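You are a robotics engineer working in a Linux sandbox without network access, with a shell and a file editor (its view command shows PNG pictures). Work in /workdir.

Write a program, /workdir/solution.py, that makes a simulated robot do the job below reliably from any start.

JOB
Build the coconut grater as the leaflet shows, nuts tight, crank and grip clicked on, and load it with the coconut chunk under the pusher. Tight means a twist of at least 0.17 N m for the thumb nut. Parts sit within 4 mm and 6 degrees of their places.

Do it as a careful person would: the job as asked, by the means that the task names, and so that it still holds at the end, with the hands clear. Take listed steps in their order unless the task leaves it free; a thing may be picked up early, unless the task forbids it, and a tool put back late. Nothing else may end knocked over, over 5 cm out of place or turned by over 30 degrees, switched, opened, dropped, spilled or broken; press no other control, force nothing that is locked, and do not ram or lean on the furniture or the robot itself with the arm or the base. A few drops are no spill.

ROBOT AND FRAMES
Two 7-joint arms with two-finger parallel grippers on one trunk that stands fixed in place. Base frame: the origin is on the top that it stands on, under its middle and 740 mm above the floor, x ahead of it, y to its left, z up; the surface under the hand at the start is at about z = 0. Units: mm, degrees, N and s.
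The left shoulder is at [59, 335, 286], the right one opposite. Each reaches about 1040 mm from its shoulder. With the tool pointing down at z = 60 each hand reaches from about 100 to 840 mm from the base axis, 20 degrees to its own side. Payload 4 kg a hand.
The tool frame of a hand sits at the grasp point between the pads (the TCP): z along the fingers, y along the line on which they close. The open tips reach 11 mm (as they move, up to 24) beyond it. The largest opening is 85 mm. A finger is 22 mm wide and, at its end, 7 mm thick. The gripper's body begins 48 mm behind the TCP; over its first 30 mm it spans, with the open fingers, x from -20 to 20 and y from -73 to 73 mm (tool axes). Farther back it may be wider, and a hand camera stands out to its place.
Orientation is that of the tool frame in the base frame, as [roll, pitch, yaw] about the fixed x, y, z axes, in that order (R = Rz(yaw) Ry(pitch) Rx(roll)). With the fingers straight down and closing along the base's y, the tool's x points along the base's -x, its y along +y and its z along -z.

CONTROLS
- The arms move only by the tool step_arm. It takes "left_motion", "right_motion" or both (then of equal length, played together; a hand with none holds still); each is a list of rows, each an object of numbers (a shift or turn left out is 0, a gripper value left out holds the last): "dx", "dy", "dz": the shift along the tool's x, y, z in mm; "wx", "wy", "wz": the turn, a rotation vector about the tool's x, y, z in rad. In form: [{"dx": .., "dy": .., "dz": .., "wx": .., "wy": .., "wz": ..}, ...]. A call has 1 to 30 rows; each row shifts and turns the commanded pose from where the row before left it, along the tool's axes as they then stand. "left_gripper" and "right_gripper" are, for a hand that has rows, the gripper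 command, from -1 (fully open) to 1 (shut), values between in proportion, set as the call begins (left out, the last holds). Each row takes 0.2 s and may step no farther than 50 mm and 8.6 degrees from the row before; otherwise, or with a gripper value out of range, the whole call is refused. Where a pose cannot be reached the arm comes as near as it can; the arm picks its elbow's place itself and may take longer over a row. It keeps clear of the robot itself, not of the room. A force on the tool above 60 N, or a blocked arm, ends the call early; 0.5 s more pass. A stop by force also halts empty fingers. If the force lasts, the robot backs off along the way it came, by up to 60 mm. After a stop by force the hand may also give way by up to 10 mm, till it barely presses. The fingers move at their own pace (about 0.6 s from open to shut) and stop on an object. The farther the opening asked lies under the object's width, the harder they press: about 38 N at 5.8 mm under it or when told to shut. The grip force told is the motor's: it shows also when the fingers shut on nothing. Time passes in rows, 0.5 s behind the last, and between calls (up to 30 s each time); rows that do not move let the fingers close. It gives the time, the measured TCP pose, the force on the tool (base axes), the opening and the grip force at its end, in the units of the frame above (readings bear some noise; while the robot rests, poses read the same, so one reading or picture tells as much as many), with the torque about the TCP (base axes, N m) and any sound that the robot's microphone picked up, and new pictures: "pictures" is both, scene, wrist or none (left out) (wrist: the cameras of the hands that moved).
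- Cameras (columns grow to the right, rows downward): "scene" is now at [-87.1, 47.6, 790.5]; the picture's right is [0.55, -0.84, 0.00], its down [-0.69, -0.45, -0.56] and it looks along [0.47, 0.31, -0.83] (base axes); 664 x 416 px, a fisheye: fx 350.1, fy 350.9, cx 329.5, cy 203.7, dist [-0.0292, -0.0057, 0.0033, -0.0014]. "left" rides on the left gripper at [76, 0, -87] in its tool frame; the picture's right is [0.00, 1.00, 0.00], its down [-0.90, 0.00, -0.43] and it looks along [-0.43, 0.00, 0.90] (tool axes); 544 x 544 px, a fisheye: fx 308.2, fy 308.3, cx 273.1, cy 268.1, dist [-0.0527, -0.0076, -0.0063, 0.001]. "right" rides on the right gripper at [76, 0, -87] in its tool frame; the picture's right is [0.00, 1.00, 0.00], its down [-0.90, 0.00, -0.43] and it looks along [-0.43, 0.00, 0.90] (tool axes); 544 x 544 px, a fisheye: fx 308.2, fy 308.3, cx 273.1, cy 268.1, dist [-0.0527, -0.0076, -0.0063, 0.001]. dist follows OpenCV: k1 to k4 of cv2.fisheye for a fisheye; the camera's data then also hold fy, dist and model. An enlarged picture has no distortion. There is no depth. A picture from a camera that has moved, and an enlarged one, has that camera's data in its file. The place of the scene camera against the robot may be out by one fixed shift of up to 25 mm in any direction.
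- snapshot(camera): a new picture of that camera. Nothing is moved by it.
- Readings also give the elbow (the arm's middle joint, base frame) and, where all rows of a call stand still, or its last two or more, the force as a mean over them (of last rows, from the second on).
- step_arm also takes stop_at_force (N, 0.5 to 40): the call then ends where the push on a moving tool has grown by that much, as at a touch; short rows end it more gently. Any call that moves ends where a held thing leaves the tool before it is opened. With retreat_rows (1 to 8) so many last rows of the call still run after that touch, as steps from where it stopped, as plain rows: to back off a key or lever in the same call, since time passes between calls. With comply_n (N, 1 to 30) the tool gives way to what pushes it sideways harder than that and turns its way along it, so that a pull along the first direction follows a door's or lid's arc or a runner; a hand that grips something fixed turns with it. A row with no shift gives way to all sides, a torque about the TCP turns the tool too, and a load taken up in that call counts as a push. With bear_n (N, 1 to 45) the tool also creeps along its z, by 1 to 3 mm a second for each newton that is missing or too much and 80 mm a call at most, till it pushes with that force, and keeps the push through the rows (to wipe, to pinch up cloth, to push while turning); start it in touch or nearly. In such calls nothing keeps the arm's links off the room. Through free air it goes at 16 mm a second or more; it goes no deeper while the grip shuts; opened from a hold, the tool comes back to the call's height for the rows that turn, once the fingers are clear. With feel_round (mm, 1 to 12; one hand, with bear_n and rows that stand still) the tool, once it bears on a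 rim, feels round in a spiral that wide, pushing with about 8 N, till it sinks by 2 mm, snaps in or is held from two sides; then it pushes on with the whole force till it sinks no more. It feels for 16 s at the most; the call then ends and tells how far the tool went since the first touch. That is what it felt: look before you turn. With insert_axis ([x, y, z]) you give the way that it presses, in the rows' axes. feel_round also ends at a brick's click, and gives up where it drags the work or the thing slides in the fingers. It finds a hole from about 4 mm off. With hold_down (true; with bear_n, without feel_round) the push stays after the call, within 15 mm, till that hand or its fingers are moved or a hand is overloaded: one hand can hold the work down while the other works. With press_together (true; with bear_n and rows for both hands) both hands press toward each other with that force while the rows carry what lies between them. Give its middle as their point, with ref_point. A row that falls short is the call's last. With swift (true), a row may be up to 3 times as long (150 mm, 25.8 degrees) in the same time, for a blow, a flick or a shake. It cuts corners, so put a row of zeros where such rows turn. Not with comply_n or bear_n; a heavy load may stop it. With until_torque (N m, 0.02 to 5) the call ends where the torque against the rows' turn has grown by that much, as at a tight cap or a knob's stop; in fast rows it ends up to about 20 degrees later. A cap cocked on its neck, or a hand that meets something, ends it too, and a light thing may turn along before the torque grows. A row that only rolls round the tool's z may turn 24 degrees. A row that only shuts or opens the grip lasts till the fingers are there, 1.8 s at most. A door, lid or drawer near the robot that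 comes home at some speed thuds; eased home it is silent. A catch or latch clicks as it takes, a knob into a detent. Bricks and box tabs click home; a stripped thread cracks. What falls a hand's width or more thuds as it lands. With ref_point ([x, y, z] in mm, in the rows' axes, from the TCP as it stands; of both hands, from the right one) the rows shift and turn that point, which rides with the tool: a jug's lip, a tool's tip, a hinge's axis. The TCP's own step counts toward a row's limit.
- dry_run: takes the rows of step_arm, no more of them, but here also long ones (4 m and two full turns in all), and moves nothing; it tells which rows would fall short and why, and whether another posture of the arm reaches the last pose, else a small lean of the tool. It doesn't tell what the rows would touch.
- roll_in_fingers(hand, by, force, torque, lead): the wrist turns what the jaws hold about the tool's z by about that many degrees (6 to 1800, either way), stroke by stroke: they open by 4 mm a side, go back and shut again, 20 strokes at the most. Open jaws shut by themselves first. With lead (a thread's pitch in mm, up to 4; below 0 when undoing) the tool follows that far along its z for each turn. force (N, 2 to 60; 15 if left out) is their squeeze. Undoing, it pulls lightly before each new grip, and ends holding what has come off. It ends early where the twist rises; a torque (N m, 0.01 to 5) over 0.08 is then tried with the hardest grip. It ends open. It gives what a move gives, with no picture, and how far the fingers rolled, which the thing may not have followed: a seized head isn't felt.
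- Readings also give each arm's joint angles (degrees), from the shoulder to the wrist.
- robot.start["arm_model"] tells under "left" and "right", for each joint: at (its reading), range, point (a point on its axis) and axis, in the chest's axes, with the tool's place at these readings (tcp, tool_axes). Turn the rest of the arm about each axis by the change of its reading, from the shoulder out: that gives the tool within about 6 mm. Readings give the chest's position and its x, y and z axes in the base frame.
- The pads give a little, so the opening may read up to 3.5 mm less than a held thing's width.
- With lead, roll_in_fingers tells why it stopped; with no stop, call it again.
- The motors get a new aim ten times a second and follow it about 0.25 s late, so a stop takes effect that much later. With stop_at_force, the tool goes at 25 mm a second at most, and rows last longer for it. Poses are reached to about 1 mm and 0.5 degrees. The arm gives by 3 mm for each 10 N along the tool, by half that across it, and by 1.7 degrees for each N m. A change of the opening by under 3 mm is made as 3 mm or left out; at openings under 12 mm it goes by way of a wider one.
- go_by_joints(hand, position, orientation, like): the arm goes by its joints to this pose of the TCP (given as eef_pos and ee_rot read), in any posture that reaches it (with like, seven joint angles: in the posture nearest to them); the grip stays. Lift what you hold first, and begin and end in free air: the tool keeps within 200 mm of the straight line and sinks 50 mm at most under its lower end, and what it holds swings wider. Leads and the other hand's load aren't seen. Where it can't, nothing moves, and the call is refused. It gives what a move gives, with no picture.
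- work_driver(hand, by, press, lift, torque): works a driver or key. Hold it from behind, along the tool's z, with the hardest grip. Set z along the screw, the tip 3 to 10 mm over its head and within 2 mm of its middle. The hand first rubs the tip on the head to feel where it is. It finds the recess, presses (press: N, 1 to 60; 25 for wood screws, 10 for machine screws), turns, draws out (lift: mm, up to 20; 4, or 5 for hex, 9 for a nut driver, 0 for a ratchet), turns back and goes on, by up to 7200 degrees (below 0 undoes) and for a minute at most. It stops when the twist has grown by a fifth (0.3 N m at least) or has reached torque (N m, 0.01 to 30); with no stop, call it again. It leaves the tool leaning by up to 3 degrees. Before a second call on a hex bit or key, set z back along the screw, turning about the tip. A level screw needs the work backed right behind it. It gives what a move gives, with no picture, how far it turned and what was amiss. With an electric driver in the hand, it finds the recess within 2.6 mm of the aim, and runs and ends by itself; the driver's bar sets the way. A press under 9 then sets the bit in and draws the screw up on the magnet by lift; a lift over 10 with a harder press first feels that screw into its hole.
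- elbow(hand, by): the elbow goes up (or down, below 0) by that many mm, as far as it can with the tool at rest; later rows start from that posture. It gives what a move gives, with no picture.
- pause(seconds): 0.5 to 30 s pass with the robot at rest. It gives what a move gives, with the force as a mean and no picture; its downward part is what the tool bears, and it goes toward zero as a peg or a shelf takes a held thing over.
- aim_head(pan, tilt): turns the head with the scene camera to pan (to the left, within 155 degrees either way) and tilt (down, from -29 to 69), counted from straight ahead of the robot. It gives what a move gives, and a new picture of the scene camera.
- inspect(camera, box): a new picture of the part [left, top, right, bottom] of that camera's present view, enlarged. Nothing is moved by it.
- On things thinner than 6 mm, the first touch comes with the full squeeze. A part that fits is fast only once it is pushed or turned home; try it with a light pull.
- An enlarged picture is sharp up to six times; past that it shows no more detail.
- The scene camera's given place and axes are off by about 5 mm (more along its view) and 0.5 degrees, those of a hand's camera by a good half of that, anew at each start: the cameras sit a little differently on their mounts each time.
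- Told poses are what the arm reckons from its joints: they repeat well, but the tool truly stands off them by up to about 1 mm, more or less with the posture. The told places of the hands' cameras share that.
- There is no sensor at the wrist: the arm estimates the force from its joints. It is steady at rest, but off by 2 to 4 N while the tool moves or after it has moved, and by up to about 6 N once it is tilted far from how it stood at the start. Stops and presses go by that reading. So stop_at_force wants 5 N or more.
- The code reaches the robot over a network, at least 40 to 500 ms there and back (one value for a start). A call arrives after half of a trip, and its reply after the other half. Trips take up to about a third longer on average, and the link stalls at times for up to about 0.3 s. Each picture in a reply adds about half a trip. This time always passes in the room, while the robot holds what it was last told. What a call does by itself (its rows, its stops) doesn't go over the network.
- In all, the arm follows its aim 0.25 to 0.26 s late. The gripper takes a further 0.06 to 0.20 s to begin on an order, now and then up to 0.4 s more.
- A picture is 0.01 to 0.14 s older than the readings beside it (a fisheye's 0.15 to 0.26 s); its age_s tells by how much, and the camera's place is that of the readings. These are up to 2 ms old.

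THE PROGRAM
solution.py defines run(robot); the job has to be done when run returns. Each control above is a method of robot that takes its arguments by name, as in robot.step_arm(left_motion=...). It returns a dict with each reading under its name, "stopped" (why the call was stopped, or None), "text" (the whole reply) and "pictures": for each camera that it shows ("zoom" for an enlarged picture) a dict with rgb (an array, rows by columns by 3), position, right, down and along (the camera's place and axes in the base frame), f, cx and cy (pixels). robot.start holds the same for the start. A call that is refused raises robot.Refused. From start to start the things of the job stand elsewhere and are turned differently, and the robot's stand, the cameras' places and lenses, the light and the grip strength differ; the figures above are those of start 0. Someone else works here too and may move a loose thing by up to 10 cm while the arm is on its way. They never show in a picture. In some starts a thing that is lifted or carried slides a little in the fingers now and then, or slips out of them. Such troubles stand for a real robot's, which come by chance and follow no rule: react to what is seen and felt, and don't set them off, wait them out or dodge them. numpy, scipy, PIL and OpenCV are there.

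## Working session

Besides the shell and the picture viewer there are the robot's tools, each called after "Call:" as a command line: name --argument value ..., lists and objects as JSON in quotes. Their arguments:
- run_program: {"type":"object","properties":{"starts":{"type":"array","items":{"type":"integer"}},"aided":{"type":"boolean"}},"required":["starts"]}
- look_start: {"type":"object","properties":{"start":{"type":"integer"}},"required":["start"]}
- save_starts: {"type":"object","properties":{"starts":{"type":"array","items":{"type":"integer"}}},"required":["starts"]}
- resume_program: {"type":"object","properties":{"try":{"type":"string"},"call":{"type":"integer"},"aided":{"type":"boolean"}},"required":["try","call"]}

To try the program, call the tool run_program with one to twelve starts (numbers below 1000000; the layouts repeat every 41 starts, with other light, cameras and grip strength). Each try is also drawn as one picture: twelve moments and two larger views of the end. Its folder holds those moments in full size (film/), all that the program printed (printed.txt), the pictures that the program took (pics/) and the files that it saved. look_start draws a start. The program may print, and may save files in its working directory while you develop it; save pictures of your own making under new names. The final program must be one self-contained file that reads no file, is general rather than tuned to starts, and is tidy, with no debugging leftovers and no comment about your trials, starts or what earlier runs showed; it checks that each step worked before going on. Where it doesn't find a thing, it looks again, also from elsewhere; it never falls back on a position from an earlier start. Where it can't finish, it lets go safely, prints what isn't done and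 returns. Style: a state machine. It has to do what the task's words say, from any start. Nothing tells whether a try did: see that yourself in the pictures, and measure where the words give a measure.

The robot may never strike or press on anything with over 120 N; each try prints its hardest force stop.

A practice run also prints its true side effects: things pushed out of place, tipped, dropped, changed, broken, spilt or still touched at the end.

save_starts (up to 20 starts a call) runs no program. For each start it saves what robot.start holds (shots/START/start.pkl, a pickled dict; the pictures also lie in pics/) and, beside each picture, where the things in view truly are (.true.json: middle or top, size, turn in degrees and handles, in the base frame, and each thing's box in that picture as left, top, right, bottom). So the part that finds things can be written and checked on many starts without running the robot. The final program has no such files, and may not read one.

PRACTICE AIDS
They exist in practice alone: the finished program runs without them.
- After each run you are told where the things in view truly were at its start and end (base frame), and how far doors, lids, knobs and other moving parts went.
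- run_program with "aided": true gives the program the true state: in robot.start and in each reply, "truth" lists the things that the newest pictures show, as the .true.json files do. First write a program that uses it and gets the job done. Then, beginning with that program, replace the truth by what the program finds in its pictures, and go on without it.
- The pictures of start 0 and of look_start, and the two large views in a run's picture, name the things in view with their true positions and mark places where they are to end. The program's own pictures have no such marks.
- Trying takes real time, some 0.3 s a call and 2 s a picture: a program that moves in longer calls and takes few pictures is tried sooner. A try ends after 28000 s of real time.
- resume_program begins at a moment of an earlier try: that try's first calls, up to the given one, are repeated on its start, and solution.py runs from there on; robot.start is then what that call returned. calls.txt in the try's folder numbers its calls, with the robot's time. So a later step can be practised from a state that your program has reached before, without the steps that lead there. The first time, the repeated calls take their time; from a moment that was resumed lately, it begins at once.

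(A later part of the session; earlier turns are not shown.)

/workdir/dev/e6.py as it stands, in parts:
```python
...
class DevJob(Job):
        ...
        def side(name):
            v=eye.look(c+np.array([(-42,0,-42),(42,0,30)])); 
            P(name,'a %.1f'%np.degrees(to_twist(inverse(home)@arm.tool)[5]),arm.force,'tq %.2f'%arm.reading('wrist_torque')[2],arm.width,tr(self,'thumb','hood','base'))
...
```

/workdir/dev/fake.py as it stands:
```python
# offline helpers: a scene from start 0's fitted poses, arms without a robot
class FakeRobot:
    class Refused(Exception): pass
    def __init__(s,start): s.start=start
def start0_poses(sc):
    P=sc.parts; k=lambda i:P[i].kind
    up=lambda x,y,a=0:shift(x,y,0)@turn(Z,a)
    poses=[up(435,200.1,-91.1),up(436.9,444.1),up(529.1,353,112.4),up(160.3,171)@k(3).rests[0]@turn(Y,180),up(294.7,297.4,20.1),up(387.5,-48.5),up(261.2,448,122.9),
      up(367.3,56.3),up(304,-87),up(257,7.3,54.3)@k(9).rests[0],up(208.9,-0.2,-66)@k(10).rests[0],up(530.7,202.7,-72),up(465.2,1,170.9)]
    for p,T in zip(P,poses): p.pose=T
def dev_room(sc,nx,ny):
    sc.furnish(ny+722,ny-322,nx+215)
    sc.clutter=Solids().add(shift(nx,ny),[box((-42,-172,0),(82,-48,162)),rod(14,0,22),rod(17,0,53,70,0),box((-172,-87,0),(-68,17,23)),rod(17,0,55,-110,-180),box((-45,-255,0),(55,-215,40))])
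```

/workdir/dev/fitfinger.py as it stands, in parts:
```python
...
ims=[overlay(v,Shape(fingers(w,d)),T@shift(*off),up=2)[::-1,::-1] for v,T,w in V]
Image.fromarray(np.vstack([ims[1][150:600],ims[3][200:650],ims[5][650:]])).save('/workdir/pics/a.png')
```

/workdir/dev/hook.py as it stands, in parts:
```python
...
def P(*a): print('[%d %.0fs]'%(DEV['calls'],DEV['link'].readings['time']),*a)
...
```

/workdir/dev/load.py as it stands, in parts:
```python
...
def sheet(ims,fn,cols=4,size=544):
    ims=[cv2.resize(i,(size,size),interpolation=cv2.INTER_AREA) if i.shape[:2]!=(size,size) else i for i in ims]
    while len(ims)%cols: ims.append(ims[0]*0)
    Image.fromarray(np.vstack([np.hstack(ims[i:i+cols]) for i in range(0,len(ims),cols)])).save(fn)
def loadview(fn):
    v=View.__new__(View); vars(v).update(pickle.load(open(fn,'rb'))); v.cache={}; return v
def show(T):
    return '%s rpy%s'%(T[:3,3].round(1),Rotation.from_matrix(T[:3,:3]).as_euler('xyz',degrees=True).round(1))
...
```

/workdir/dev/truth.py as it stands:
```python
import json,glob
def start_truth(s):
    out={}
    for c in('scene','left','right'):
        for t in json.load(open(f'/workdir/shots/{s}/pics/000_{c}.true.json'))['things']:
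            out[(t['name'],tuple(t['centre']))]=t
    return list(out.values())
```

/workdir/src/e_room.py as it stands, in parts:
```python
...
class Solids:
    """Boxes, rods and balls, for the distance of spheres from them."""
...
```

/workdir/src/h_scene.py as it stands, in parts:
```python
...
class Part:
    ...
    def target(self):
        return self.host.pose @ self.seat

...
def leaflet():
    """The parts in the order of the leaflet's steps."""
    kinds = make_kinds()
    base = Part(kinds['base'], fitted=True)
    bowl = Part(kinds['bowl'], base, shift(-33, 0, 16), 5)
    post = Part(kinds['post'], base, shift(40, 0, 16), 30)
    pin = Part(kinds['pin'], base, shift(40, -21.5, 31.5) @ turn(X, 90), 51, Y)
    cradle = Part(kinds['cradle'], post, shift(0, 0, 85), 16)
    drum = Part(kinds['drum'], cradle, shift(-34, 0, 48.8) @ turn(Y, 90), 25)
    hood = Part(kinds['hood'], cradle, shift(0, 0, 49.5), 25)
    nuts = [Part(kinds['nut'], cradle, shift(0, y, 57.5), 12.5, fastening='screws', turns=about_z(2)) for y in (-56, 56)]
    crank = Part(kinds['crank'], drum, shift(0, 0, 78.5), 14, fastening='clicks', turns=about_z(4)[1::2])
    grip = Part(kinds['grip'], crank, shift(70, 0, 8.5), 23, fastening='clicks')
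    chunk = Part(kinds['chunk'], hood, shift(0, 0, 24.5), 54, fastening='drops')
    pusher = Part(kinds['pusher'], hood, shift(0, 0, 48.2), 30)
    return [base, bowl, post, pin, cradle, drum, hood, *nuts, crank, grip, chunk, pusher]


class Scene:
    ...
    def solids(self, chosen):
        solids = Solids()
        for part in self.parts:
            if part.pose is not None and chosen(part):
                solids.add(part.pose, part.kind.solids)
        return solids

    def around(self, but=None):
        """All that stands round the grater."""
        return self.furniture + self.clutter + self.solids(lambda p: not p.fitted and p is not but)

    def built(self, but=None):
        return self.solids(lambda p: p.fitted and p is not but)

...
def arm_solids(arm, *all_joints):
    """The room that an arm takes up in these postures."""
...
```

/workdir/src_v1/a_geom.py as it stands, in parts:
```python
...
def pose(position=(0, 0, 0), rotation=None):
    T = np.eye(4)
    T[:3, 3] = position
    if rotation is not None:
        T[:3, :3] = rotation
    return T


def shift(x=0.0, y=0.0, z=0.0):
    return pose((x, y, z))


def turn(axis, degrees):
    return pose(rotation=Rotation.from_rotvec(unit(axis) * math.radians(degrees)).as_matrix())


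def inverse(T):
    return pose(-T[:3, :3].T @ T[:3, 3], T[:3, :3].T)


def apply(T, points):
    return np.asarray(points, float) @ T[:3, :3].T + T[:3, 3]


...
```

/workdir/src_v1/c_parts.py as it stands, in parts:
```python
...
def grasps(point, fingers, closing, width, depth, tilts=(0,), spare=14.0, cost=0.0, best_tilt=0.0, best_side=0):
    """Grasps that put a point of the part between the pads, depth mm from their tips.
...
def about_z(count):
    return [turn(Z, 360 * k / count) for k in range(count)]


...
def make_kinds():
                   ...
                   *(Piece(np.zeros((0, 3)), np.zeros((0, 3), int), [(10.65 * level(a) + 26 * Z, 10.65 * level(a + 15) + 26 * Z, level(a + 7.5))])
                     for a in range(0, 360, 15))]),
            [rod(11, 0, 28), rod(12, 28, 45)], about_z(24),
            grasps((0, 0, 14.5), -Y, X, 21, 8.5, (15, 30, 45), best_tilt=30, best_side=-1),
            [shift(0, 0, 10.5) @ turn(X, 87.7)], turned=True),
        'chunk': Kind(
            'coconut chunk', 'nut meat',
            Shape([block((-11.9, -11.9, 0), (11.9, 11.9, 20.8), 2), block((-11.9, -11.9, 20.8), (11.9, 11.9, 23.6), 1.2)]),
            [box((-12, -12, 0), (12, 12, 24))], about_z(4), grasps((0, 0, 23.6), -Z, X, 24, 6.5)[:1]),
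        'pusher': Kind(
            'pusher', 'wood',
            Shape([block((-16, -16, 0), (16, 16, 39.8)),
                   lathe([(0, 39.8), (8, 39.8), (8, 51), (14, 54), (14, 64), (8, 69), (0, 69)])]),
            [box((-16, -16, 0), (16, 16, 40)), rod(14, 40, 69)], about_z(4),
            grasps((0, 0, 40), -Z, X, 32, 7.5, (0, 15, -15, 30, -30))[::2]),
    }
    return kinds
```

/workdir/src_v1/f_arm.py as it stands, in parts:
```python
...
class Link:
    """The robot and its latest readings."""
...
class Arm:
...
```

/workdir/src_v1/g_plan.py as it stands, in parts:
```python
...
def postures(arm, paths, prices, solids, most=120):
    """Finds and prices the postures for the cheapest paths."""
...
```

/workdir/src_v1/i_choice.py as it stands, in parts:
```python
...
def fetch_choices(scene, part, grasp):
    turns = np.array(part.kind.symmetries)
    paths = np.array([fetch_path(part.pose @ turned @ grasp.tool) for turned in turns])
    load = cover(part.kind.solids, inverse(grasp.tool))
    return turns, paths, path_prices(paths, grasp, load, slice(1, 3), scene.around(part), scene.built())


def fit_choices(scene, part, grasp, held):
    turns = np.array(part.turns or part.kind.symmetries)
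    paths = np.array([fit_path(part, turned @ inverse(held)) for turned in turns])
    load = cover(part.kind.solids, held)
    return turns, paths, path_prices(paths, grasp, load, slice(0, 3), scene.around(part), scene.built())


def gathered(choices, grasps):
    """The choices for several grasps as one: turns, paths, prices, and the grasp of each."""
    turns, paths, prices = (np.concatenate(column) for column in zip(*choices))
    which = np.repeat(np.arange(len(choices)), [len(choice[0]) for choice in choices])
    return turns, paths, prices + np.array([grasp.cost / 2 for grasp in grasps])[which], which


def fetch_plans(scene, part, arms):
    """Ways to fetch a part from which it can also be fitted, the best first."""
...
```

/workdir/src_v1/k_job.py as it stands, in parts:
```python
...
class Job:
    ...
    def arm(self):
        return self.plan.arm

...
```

View /workdir/start0/pics/000_scene.png

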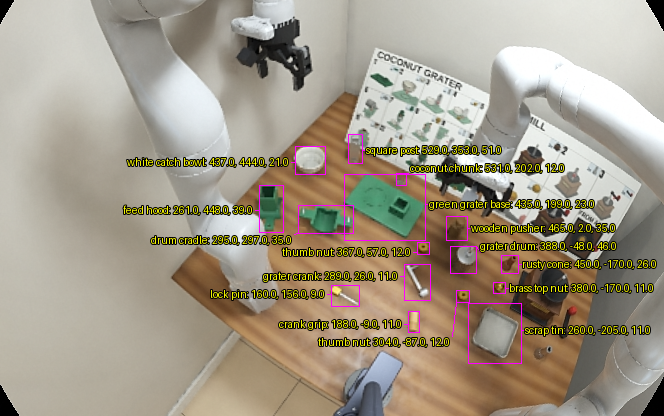

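```bash
cd /workdir; ls runs/037_start0 runs/037_start7; cat runs/037_start7/printed.txt | head -40; python3 - <<'E'
exec(open('/workdir/dev/load.py').read())
ims=[]
for d in ('037_start0','037_start7','037_start13'):
  for f in ('W_rest_left','W_rest_right','W2','W4'):
    ims.append(loadview(f'runs/{d}/{f}.pkl').rgb)
sheet(ims,'pics/a.jpg',4,480)
E
cat shots/0/pics/000_scene.true.json | head -c 2500
```

```text
runs/037_start0:
W0.pkl
W2.pkl
W4.pkl
W6.pkl
W_rest_left.pkl
W_rest_right.pkl
W_scene.pkl
Z0.pkl
Z1.pkl
Z2.pkl
Z3.pkl
Z4.pkl
Z5.pkl
Z6.pkl
Z7.pkl
calls.txt
film
film.png
first.pkl
pics
printed.txt
solution.py
state_0000.pkl
truth.pkl

runs/037_start7:
W0.pkl
W2.pkl
W4.pkl
W6.pkl
W_rest_left.pkl
W_rest_right.pkl
W_scene.pkl
Z0.pkl
Z1.pkl
Z2.pkl
Z3.pkl
Z4.pkl
Z5.pkl
Z6.pkl
Z7.pkl
calls.txt
film
film.png
first.pkl
pics
printed.txt
solution.py
state_0000.pkl
truth.pkl
[0 0s] SURVEY 
[1 5s]   go left dq 75 t 4.6 off 4.0 [  4.  -2.  19.  83.  -3.  82. -75.] 
[6 18s] True [-0.7  0.5  5. ]
[8 18s] True [-0.8  1.8  0.4]
[13 27s] 0 0.5 [172. 515. 486.] [171.2 517.   20. ] [  -6.  -15.   18.  103.   11.   94. -111.] 0.66
[16 30s] 1 0.4 [453. 515. 486.] [453.8 517.   20. ] [-10.  12.   3.  77.   6.  90. -77.] 1.17
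[20 41s] 2 0.3 [455. 260. 486.] [453.8 258.   20. ] [-6. 11. -2. 78. -6. 91. 94.] 1.17
[23 44s] 3 0.4 [173. 259. 485.] [171.2 258.   20. ] [  4. -18.   2. 105.  -4.  98. 133.] 0.66
[29 63s] 4 1.5 [172.   0. 490.] [171.2  -1.   20. ] [ 38.  23. -45.  68.  12. 100. 145.] 0.66
[33 66s] 5 0.8 [455.  -4. 490.] [453.8  -1.   20. ] [ 27.  32.  -3.  46.  -5. 103. 104.] 0.66
[38 82s] 6 1.2 [ 456. -259.  490.] [ 453.8 -260.    20. ] [  28.   25.   20.   60.   -5.  102. -145.] 0.66
[41 86s]   go right dq 29 t 2.4 off 8.9 [  -4.    1.  -28.   78.   -4.  102. -160.] 
[43 88s] 7 2.3 [ 173. -260.  490.] [ 171.2 -260.    20. ] [ -31.  -18.  -45.  100.  -10.   99. -147.] 0.66
[43 88s] end; cpu 1 s
{"time_s": 0.0, "things": [{"name": "green grater base", "centre": [435.0, 199.0, 23.0], "size": [190.0, 120.0, 46.0], "yaw": -91.0, "tilt": 0, "foot_top_z": [0.0, 46.0], "box": [344, 174, 425, 240]}, {"name": "white catch bowl", "centre": [437.0, 444.0, 21.0], "size": [86.0, 86.0, 43.0], "yaw": -155.0, "tilt": 0, "foot_top_z": [0.0, 43.0], "box": [295, 146, 325, 174]}, {"name": "square post", "centre": [529.0, 353.0, 51.0], "size": [28.0, 28.0, 101.0], "yaw": 112.0, "tilt": 0, "foot_top_z": [0.0, 101.0], "box": [348, 134, 362, 163]}, {"name": "lock pin", "centre": [160.0, 156.0, 9.0], "size": [18.0, 71.0, 18.0], "yaw": 180.0, "tilt": 0, "foot_top_z": [0.0, 18.0], "box": [331, 285, 359, 306]}, {"name": "drum cradle", "centre": [295.0, 297.0, 35.0], "size": [56.0, 132.0, 70.0], "yaw": 20.0, "tilt": 0, "foot_top_z": [0.0, 70.0], "box": [298, 205, 353, 233]}, {"name": "grater drum", "centre": [388.0, -48.0, 46.0], "size": [50.0, 50.0, 92.0], "yaw": 17.0, "tilt": 0, "foot_top_z": [0.0, 93.0], "box": [450, 246, 476, 273]}, {"name": "feed hood", "centre": [261.0, 448.0, 39.0], "size": [56.0, 132.0, 78.0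], "yaw": 123.0, "tilt": 0, "foot_top_z": [0.0, 78.0], "box": [259, 185, 283, 232]}, {"name": "coconut chunk", "centre": [531.0, 202.0, 12.0], "size": [24.0, 24.0, 24.0], "yaw": -72.0, "tilt": 0, "foot_top_z": [0.0, 24.0], "box": [396, 173, 406, 185]}, {"name": "wooden pusher", "centre": [465.0, 2.0, 35.0], "size": [32.0, 32.0, 69.0], "yaw": 171.0, "tilt": 0, "foot_top_z": [0.0, 69.0], "box": [446, 216, 467, 240]}, {"name": "thumb nut", "centre": [304.0, -87.0, 12.0], "size": [25.0, 24.0, 24.0], "yaw": -47.0, "tilt": 0, "foot_top_z": [0.0, 24.0], "box": [456, 290, 469, 302]}, {"name": "thumb nut", "centre": [367.0, 57.0, 12.0], "size": [25.0, 24.0, 24.0], "yaw": -145.0, "tilt": 0, "foot_top_z": [0.0, 24.0], "box": [417, 242, 429, 254]}, {"name": "grater crank", "centre": [289.0, 26.0, 11.0], "size": [90.0, 24.0, 32.0], "yaw": 54.0, "tilt": 88, "foot_top_z": [-4.0, 25.0], "box": [404, 264, 430, 300]}, {"name": "crank grip", "centre": [188.0, -9.0, 11.0], "size": [24.0, 24.0, 45.0], "yaw": 24.0, "tilt": 88, "foot_top_z": [-1.0, 24.0], "box": [408, 311, 419, 332]}, {"name": "brass top nut", "centre": [380.0, -170.0, 11.0], "size": [27.0, 26.0, 21.0], "yaw": -90.0, "tilt": 0, "foot_top_z": [0.0, 21.0], "box": [493, 282, 505, 293]}, {"name": "rusty cone", "centre": [450.0, -170.0, 26.0], "size": [32.0, 30.0, 52.0], "yaw": -90.0, "tilt": 0, "foot_top_z": [0.0, 52.0], "b
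```

View /workdir/pics/a.jpg

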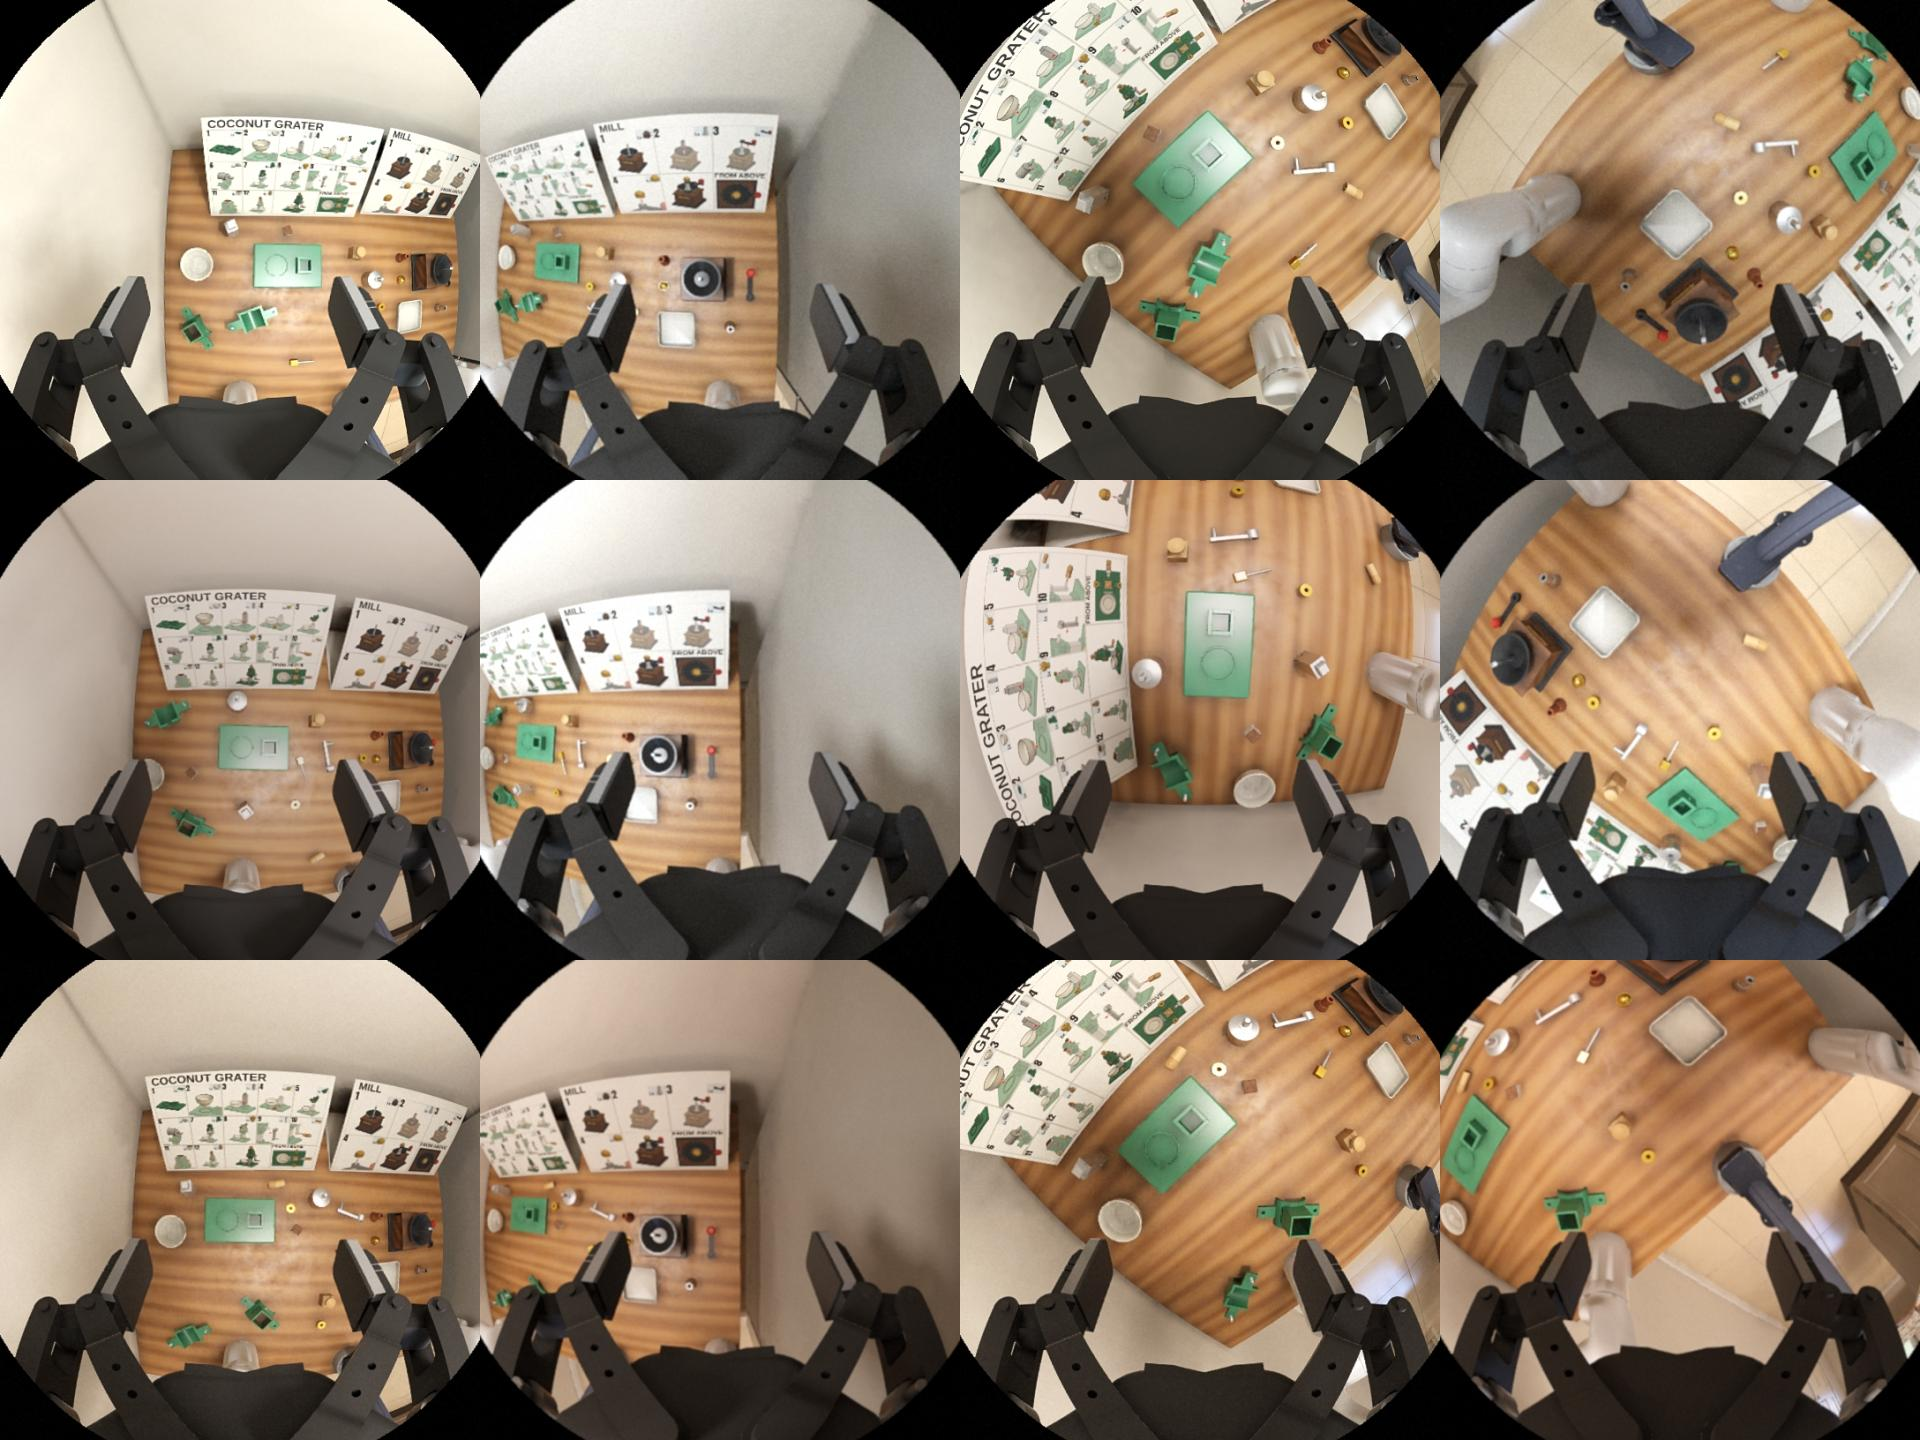

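```bash
cd /workdir; cat > dev/layouts.py <<'E'
# offline: scenes from the saved truth
exec(open('/workdir/dev/truth.py').read())
NAMES={'green grater base':[0],'white catch bowl':[1],'square post':[2],'lock pin':[3],'drum cradle':[4],'grater drum':[5],'feed hood':[6],'thumb nut':[7,8],'grater crank':[9],'crank grip':[10],'coconut chunk':[11],'wooden pusher':[12]}
def true_pose(kind,i,t):
    T=turn(Z,t['yaw']-(90 if i==10 else 0))@kind.rests[0]
    c=apply(T,kind.shape.middle); return shift(t['centre'][0]-c[0],t['centre'][1]-c[1],0)@T
def layout(s,things=None):
    sc=Scene(); things=things or start_truth(s); free={k:list(v) for k,v in NAMES.items()}; sc.clutter=Solids(); other=[]
    for t in things:
        if t['name'] in free:
            if free[t['name']]:
                i=free[t['name']].pop(0); sc.parts[i].pose=true_pose(sc.parts[i].kind,i,t)
        elif 'leaflet' not in t['name'] and 'card' not in t['name']: other.append(t)
    off={'brass top nut':(0,0),'rusty cone':(70,0),'scrap tin':(-120,-35)}
    t=next(t for t in other if t['name'] in off); nx,ny=np.array(t['centre'][:2])-off[t['name']]
    dev_room(sc,nx,ny); return sc,other,(nx,ny)
E
python3 - <<'E'
exec(open('/workdir/dev/load.py').read()); exec(open('/workdir/dev/fake.py').read()); exec(open('/workdir/dev/layouts.py').read())
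for s in range(29):
    sc,other,n=layout(s)
    print(s,n,[p.kind.label for p in sc.parts if p.pose is None],show(sc.parts[0].pose) if sc.parts[0].pose is not None else '')
for t in other: print(t)
E
```

```text
0 (np.float64(380.0), np.float64(-170.0)) [] [435. 199.   0.] rpy[  0.   0. -91.]
1 (np.float64(330.0), np.float64(-270.0)) [] [414.  63.   0.] rpy[   0.    0. -166.]
2 (np.float64(330.0), np.float64(-270.0)) [] [335. 115.   0.] rpy[  0.   0. -92.]
3 (np.float64(380.0), np.float64(-220.0)) [] [420. 145.   0.] rpy[  0.   0. -90.]
4 (np.float64(330.0), np.float64(-220.0)) [] [380. 103.   0.] rpy[  0.   0. -99.]
5 (np.float64(380.0), np.float64(-170.0)) [] [420. 195.   0.] rpy[  0.   0. -90.]
6 (np.float64(380.0), np.float64(-220.0)) [] [482. 176.   0.] rpy[  0.   0. -87.]
7 (np.float64(380.0), np.float64(-70.0)) [] [424. 295.   0.] rpy[  0.   0. -92.]
8 (np.float64(380.0), np.float64(-220.0)) [] [420. 145.   0.] rpy[  0.   0. -90.]
9 (np.float64(330.0), np.float64(-270.0)) [] [417. 136.   0.] rpy[  0.   0. -11.]
10 (np.float64(380.0), np.float64(-120.0)) [] [426. 280.   0.] rpy[  0.   0. -79.]
11 (np.float64(330.0), np.float64(-70.0)) [] [370. 295.   0.] rpy[  0.   0. -90.]
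12 (np.float64(380.0), np.float64(-220.0)) [] [427. 108.   0.] rpy[  0.   0. -91.]
13 (np.float64(380.0), np.float64(-70.0)) [] [446. 331.   0.] rpy[  0.   0. -91.]
14 (np.float64(380.0), np.float64(-220.0)) [] [451. 205.   0.] rpy[  0.   0. -15.]
15 (np.float64(380.0), np.float64(-220.0)) [] [405. 133.   0.] rpy[  0.   0. -86.]
16 (np.float64(380.0), np.float64(-120.0)) [] [410. 235.   0.] rpy[  0.   0. -90.]
17 (np.float64(380.0), np.float64(-170.0)) [] [416. 209.   0.] rpy[  0.   0. -93.]
18 (np.float64(380.0), np.float64(-170.0)) [] [377. 198.   0.] rpy[  0.   0. -89.]
19 (np.float64(330.0), np.float64(-270.0)) [] [245.  39.   0.] rpy[ 0.  0. 97.]
20 (np.float64(330.0), np.float64(-270.0)) [] [348.  69.   0.] rpy[  0.   0. -97.]
21 (np.float64(330.0), np.float64(-270.0)) [] [399. 103.   0.] rpy[  0.   0. -98.]
22 (np.float64(380.0), np.float64(-170.0)) [] [438. 191.   0.] rpy[   0.    0. -105.]
23 (np.float64(380.0), np.float64(-120.0)) [] [443. 234.   0.] rpy[  0.   0. -87.]
24 (np.float64(280.0), np.float64(-170.0)) [] [342. 197.   0.] rpy[  0.   0. -88.]
25 (np.float64(380.0), np.float64(-70.0)) [] [461. 293.   0.] rpy[ 0.  0. 91.]
26 (np.float64(330.0), np.float64(-270.0)) [] [407.  88.   0.] rpy[  0.   0. -85.]
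27 (np.float64(330.0), np.float64(-70.0)) [] [370. 300.   0.] rpy[  0.   0. -88.]
28 (np.float64(380.0), np.float64(-220.0)) [] [395. 123.   0.] rpy[  0.   0. -84.]
{'name': 'rusty cone', 'centre': [450.0, -220.0, 26.0], 'size': [32.0, 30.0, 52.0], 'yaw': -90.0, 'tilt': 0, 'foot_top_z': [0.0, 52.0], 'box': [161, 196, 198, 233]}
{'name': 'brass top nut', 'centre': [380.0, -220.0, 11.0], 'size': [27.0, 26.0, 21.0], 'yaw': -90.0, 'tilt': 0, 'foot_top_z': [0.0, 21.0], 'box': [165, 136, 194, 163]}
{'name': 'pimento mill', 'centre': [400.0, -330.0, 81.0], 'size': [120.0, 120.0, 161.0], 'yaw': -90.0, 'tilt': 0, 'foot_top_z': [0.0, 161.0], 'box': [6, 116, 155, 249]}
```

```bash
cd /workdir; cp -r src src_v2; python3 - <<'E'
import re
s=open('src/c_parts.py').read()
s=s.replace("grasps((0, 0, 23.6), -Z, X, 24, 6.5)[:1])","grasps((0, 0, 23.6), -Z, X, 24, 6.5, (0, 15, -15, 30, -30, 45, -45))[::2])")
s=s.replace("(0, 15, -15, 30, -30))[::2]),\n    }","(0, 15, -15, 30, -30, 45, -45))[::2]),\n    }")
open('src/c_parts.py','w').write(s)
s=open('src/h_scene.py').read()
s=s.replace("turns=about_z(4)[1::2]","turns=about_z(12)")
open('src/h_scene.py','w').write(s)
E
cat > dev/t17.py <<'E'
exec(open('/workdir/dev/load.py').read()); exec(open('/workdir/dev/fake.py').read()); exec(open('/workdir/dev/layouts.py').read())
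for s in map(int,sys.argv[1:]):
    link=Link(FakeRobot(pickle.load(open(f'shots/{s}/start.pkl','rb')))); arms=[Arm(link,'left'),Arm(link,'right')]
    sc,_,_=layout(s)
    for a in arms: link.readings[a.side+'_joint angles']=np.degrees(a.rest)
    out=[]; t=time.time()
    for p in sc.parts[1:]:
        plans=fetch_plans(sc,p,arms)
        if plans: out.append('%s%4.1f'%(plans[0].arm.side[0],plans[0].price))
        else:
            g=p.kind.grasps
            a=np.isfinite(gathered([fetch_choices(sc,p,x) for x in g],g)[2]).any(); b=np.isfinite(gathered([fit_choices(sc,p,x,inverse(x.tool)) for x in g],g)[2]).any()
            out.append(' -%d%d-'%(a,b))
        p.pose=p.target
        if p.kind.label=='crank': p.pose=min((p.target@T for T in about_z(24)),key=lambda T:T[2,0])
        p.fitted=True
    print('%2d'%s,' '.join(out),'%.0fs'%(time.time()-t),flush=True)
E
echo "   bowl  post  pin   crad  drum  hood  nut   nut   crank grip  chunk push"
export OMP_NUM_THREADS=1 OPENBLAS_NUM_THREADS=1
python3 dev/t17.py $(seq 0 2 28) > /tmp/a.txt & python3 dev/t17.py $(seq 1 2 27) > /tmp/b.txt; wait; sort -n /tmp/a.txt /tmp/b.txt
```

```text
   bowl  post  pin   crad  drum  hood  nut   nut   crank grip  chunk push
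 0 l 0.9 l 0.8 r 4.2 r 2.0 r 1.3 l 3.7 l 1.5 l 1.3 l 1.3 l 6.7 l 3.8 l 1.1 3s
 1 l 0.9 r 2.6 r 5.7 r 2.2 r 3.7 l 1.5 l 1.7 r 1.0 l 1.8 l 2.2 r 4.3 l 2.2 3s
 2 l 0.9 l 1.5 r 4.8 r 2.8 r 1.5 r 5.4 r 2.1 r 1.6 l 3.2 l 3.1 l 1.2 l 1.7 3s
 3 l 0.8 l 1.1 r 6.2 r 1.9 r 2.1 r 3.1 l 1.3 l 1.3 r 2.0 l 2.1 r 3.4 r 2.6 3s
 4 l 0.9 l 1.0 r 4.4 r 1.9 r 1.5  -11- r 1.8 l 1.7 r 1.2 l 2.4 l 1.3 l 1.7 3s
 5 l 0.7 l 1.9 r 3.3 r 2.2 r 1.6 l 1.9 r 2.2 l 1.3 r 1.8 l 2.9 l 1.7 l 1.4 3s
 6 l 1.3 l 1.1 r 6.0 l 1.0 r 1.5 l 4.1 r 1.9 l 1.6 l 1.8 r 1.2 l 1.2 l 1.3 3s
 7 l 1.1 r 1.9 r 9.3 l 1.3 l 2.2 l 3.1 l 1.8  -11- l 1.2 r 4.0 l 1.3 l 0.9 3s
 8 l 0.8 r 1.1 l 3.7 r 2.5 r 3.0 r 3.7 l 2.7 r 1.6 l 1.4 l 2.2 l 1.6 l 1.3 3s
 9 l 1.0 r 1.7 r 3.5 r 3.3 r 5.6 l 3.0 l 1.3 l 1.7 r 2.6  -10- l 1.5 l 1.3 2s
10 l 0.8 l 0.9 r 4.2 l 1.8 l 1.8  -11- l 2.1 l 1.0 r 2.5 r 2.1 l 1.5 l 1.5 2s
11 l 0.9 r 2.2  -11- l 2.9 l 1.7 l 2.2 l 1.4 l 1.7 l 1.4 r10.3 r 2.9 l 1.7 2s
12 l 0.8 r 2.4  -10- l 1.2 r 1.9 l 1.9  -01- r 2.2 r 1.1 r 1.9 r 1.5 r 3.5 3s
13 l 0.9 l 0.8 r 3.2 r10.6 l 1.8 l 3.6  -11- l 2.6  -01-  -01- l 2.1 l 2.1 2s
14 l 0.8 l 0.9 l 5.6 r 2.4 r 3.1  -11- r 1.4 l 1.2 r 3.0  -10- r 5.8 l 1.3 2s
15 l 0.8 l 1.2 r 4.7 l 1.7 r 1.3  -11- l 2.1 l 1.3 r10.4 l10.4 r 1.6 l 1.6 3s
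16 l 0.9 l 0.8 r 4.4 l 4.2 r 1.4 l 2.8 l 1.9 l 2.4 l 1.9 r 2.7 l 1.6 l 2.5 3s
17 l 0.8 r 1.5 r 3.5 r 4.3 r 1.4 l 3.6 r 1.7 l 1.7 r 2.7  -11- l 1.8 l 1.3 3s
18 l 2.9 l 1.0 r 4.0 l 3.3 r 1.5 r 2.4 l 1.5 l 1.2 r 1.9 r 9.7 l 2.1 l 1.7 3s
19 l 1.1 l 1.2 l 3.6 r 1.9 l 4.3 r 2.8 r 2.6 l 1.5 l 2.6 l 4.2 r 1.8 l 9.4 3s
20 l 0.9 l 1.0 r 4.4 r 2.0 r 1.3 l 5.0 r 1.9 l 1.9  -01- l14.7 l 4.0 l 1.9 2s
21 l 0.8 l 1.0  -01- l 1.9 r 2.2 r 2.6 l 1.7 l 1.4 r 9.3 l 1.5 r 4.3 l 1.6 2s
22 l 0.9 l 0.8  -00- r 1.8 r 1.6 l 4.0  -01- l 1.1 r 3.8 r 3.6 l 0.9 l 1.3 2s
23 l 0.8 l 3.3 r 8.7 l 1.8 r 1.4 l 4.9 l 1.7  -11- l 1.7 r 2.4 r 2.9 l 1.9 2s
24 l 1.0 l 0.8 r13.5 l 1.5 r 1.6 l 4.2 l 1.3 r 7.0 r 1.5 r 2.5 l 1.0 l 2.4 3s
25 l 0.9 l 0.7  -11- l 2.7 l 4.4 l 2.1  -11- l 1.6 l 1.6  -11- r 4.3 l 1.1 2s
26 l 0.9 r 2.8 r 3.2 l 1.7  -01- l 2.1 l 1.6 l 1.6 l 1.6 l 2.5 l 5.0 r 1.6 2s
27 l 0.9 l 0.8 r 9.9 r 5.1 r 1.8 l 3.6  -01- l 1.1 l 1.8  -01- l 2.0 l 1.6 3s
28 l 0.9 l 1.0 l 6.6 l 0.9 r 2.0 l 5.8 l 1.5 l 1.4 r 1.9 l 1.7 l 1.0 l 1.5 3s
```

```bash
cd /workdir; cat > dev/t18.py <<'E'
exec(open('/workdir/dev/load.py').read()); exec(open('/workdir/dev/fake.py').read()); exec(open('/workdir/dev/layouts.py').read())
tiles=[]
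def draw(sc,p,title):
    im=np.full((330,560,3),255,np.uint8)
    f=lambda P:np.stack([(660-P[...,1])*0.45,(680-P[...,0])*0.45],-1).astype(np.int32)
    def ent(sol,col):
        for T,h,r in sol.entries:
            if h.max()>400: h=h.copy()
            pts=apply(T,[(r*math.cos(a),r*math.sin(a),z) for a in np.linspace(0,6.28,16) for z in(-h[2],h[2])] if r else [h*np.array(c) for c in np.array(np.meshgrid(*[(-1,1)]*3)).reshape(3,-1).T])
            cv2.polylines(im,[cv2.convexHull(f(pts))],True,col,1)
    ent(sc.furniture,(150,150,150)); ent(sc.clutter,(0,0,0)); ent(sc.built(),(0,160,0)); ent(sc.solids(lambda q:not q.fitted),(0,0,255)); ent(sc.solids(lambda q:q is p),(255,0,0))
    cv2.putText(im,title,(5,325),0,0.5,(0,0,0),1); tiles.append(im)
for s in map(int,sys.argv[1:]):
    link=Link(FakeRobot(pickle.load(open(f'shots/{s}/start.pkl','rb')))); arms=[Arm(link,'left'),Arm(link,'right')]
    sc,_,_=layout(s)
    for a in arms: link.readings[a.side+'_joint angles']=np.degrees(a.rest)
    for p in sc.parts[1:]:
        plans=fetch_plans(sc,p,arms)
        if not plans or plans[0].price>9:
            g=p.kind.grasps
            _,pa,pr,w=gathered([fetch_choices(sc,p,x) for x in g],g); _,fa,fr,fw=gathered([fit_choices(sc,p,x,inverse(x.tool)) for x in g],g)
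            o='%d %s %s'%(s,p.kind.label,'%.1f'%plans[0].price if plans else '')
            draw(sc,p,o)
            print(o,p.pose[:2,3].round(),'room',sorted(set(w[np.isfinite(pr)].tolist())),sorted(set(fw[np.isfinite(fr)].tolist())),end=' ')
            for arm,other in(arms,arms[::-1]):
                sol=sc.around(p)+sc.built()+arm_solids(other,other.rest)
                print(arm.side,sorted(set(w[postures(arm,pa,pr,sol).path].tolist())),sorted(set(fw[postures(arm,fa,fr,sol).path].tolist())),end=' ')
            print()
        p.pose=p.target
        if p.kind.label=='crank': p.pose=min((p.target@T for T in about_z(24)),key=lambda T:T[2,0])
        p.fitted=True
while len(tiles)%4: tiles.append(tiles[0]*0)
Image.fromarray(np.vstack([np.hstack(tiles[i:i+4]) for i in range(0,len(tiles),4)])).save('pics/a.png')
E
python3 dev/t18.py 4 7 9 10 11 12 13 14 15 17 18 19 20 21 22 23 24 25 26 27
```

```text
4 feed hood  [295. 450.] room [14, 18, 19] [0, 1, 2, 3, 4, 5, 6, 7, 8, 9, 10, 11, 12, 13, 14, 15, 16, 17, 18, 19] left [] [0, 1, 2, 3, 4, 5, 6, 7, 10, 11, 12, 13, 14, 15, 16, 17, 18, 19] right [18, 19] [0, 1, 2, 3, 4, 5, 6, 7, 10, 11, 12, 13, 14, 15, 16, 17] 
7 lock pin 9.3 [378. 168.] room [0, 1] [0, 1, 2, 3, 4, 5, 6, 7] left [0, 1] [0, 1] right [0, 1] [0, 1, 2, 3] 
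7 thumb nut  [267. 185.] room [0] [0] left [] [0] right [0] [] 
9 crank grip  [ 261. -127.] room [0, 1, 2] [] left [0, 1, 2] [] right [0, 1, 2] [] 
10 feed hood  [185. 485.] room [0, 1, 2, 5, 10, 11, 12, 14, 15, 18, 19] [0, 1, 2, 3, 4, 5, 6, 7, 8, 9, 10, 11, 12, 13, 14, 15, 16, 17, 18, 19] left [] [0, 1, 2, 3, 4, 5, 6, 7, 10, 11, 12, 13, 14, 15, 16, 17, 18, 19] right [] [6, 7, 12, 13, 16, 17] 
11 lock pin  [489. 383.] room [0, 1, 2, 3, 4] [0, 1, 2, 3, 4] left [0, 1, 2, 3] [] right [] [0, 1, 2, 3] 
11 crank grip 10.3 [473. 172.] room [0, 2] [0, 1, 2, 3, 4, 5] left [0, 2] [1, 2, 3, 4, 5] right [0, 2] [1, 2, 3, 4, 5] 
12 lock pin  [250. 229.] room [0, 1, 2, 3, 4, 6] [] left [2, 3, 4, 6] [] right [0, 1, 2, 3, 4, 6] [] 
12 thumb nut  [329.  58.] room [] [0] left [] [0] right [] [0] 
13 drum cradle 10.6 [125. 470.] room [0, 1, 2, 3, 4, 5, 6, 7, 9] [0, 1, 2, 3, 4, 5, 6, 7, 8, 9] left [] [0, 1, 2, 3, 4, 5, 6, 7, 8, 9] right [6, 7] [2, 6, 7] 
13 thumb nut  [145. 104.] room [0] [0] left [] [0] right [0] [] 
13 crank  [441. -15.] room [] [0, 1, 2, 3, 4, 5, 6, 7, 8, 9, 10, 11] left [] [0, 1, 2, 3, 4, 5, 6, 7, 8, 9, 10, 11] right [] [0, 1, 2, 3, 4, 5, 6, 7, 8, 9, 10, 11] 
13 crank grip  [551. 210.] room [] [0, 1, 2, 3, 4, 5] left [] [1, 2, 3, 4, 5] right [] [0, 1, 2, 3, 4, 5] 
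14 feed hood  [183. 346.] room [5, 11, 13, 16, 17] [0, 1, 2, 3, 4, 5, 6, 7, 8, 9, 10, 11, 12, 13, 14, 15, 16, 17, 18, 19] left [16, 17] [0, 1, 2, 3, 4, 5, 6, 7, 8, 9, 10, 11, 12, 13, 14, 15, 18, 19] right [11, 13] [2, 3, 6, 7, 19] 
14 crank grip  [ 455. -137.] room [0, 1, 2, 3] [] left [0, 1] [] right [0, 1, 2, 3] [] 
15 feed hood  [197. 429.] room [0, 10, 14, 18, 19] [0, 1, 2, 3, 4, 5, 6, 7, 8, 9, 10, 11, 12, 13, 14, 15, 16, 17, 18, 19] left [] [0, 1, 2, 3, 4, 5, 6, 7, 10, 11, 12, 13, 14, 15, 16, 17, 18, 19] right [18, 19] [0, 1, 2, 3, 6, 7, 10, 11, 12, 13, 16, 17] 
15 crank 10.4 [125. 220.] room [0, 1] [0, 1, 2, 3, 4, 5, 6, 7, 8, 9, 10, 11] left [] [0, 1, 2, 3, 4, 5, 6, 7, 8, 9, 10, 11] right [0, 1] [0, 1, 2, 3, 4, 5, 6, 7, 8, 9, 10, 11] 
15 crank grip 10.4 [301. -15.] room [0] [0, 1, 2, 3, 4, 5] left [0] [0, 1, 2, 3, 4, 5] right [0] [1, 2, 3, 4, 5] 
17 crank grip  [264.  93.] room [0] [1, 2, 3, 4, 5] left [0] [1, 2, 3, 4, 5] right [0] [1, 2, 3, 4, 5] 
18 crank grip 9.7 [256.  62.] room [0, 1] [0, 1, 2, 3, 4, 5] left [0, 1] [1, 2, 3, 4, 5] right [0, 1] [1, 2, 3, 4, 5] 
19 pusher 9.4 [106.  19.] room [0] [0, 1, 2, 3, 4, 5, 6] left [0] [0, 1, 2, 3, 4, 5, 6] right [0] [0, 1, 2, 3, 4, 5, 6] 
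20 crank  [477.  50.] room [] [0, 1, 2, 3, 4, 5, 6, 7, 8, 9, 10, 11] left [] [0, 1, 2, 3, 4, 5, 6, 7, 8, 9, 10, 11] right [] [0, 1, 2, 3, 4, 5, 6, 7, 8, 9, 10, 11] 
20 crank grip 14.7 [236.  93.] room [4] [0, 1, 2, 3, 4, 5] left [4] [1, 2, 3, 4, 5] right [] [1, 2, 3, 4, 5] 
21 lock pin  [138.  53.] room [] [0, 1, 2, 3, 4] left [] [0, 1, 2, 3] right [] [0, 1, 2, 3, 4] 
21 crank 9.3 [258.  27.] room [0] [0, 1, 2, 3, 4, 5, 6, 7, 8, 9, 10, 11] left [0] [0, 1, 2, 3, 4, 5, 6, 7, 8, 9, 10, 11] right [0] [0, 1, 2, 3, 4, 5, 6, 7, 8, 9, 10, 11] 
22 lock pin  [84. 88.] room [] [] left [] [] right [] [] 
22 thumb nut  [323. 169.] room [] [0] left [] [0] right [] [0] 
23 thumb nut  [278. 256.] room [0] [0] left [] [0] right [0] [] 
24 lock pin 13.5 [171. 347.] room [4, 5, 6, 7] [0, 1, 2, 3, 4, 5, 6, 7] left [7] [0, 1] right [4, 5, 6, 7] [0, 1, 2, 3, 4, 5, 6, 7] 
25 lock pin  [258. 459.] room [0, 1, 2, 3, 4] [0, 1, 2] left [] [0, 1, 2] right [] [] 
25 thumb nut  [185. 413.] room [0] [0] left [] [0] right [] [] 
25 crank grip  [109. 131.] room [0, 1, 2, 3, 4, 5] [0, 1, 2, 3] left [4, 5] [1] right [0, 1, 2, 3, 4, 5] [] 
26 grater drum  [87. 50.] room [] [0, 1, 2, 3, 4, 5, 6, 7, 8, 9, 10, 11] left [] [0, 1, 4, 5, 6, 7, 10, 11] right [] [0, 1, 2, 3, 4, 5, 6, 7, 8, 9, 10, 11] 
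27 lock pin 9.9 [ 41. 146.] room [0, 1] [0, 1, 2, 3, 4] left [] [] right [0, 1] [0, 1, 2, 3] 
27 thumb nut  [ 81. 231.] room [] [0] left [] [0] right [] [] 
27 crank grip  [285. 176.] room [] [0, 1, 2, 3, 4, 5] left [] [1, 2, 3, 4, 5] right [] [1, 2, 3, 4, 5] 
```

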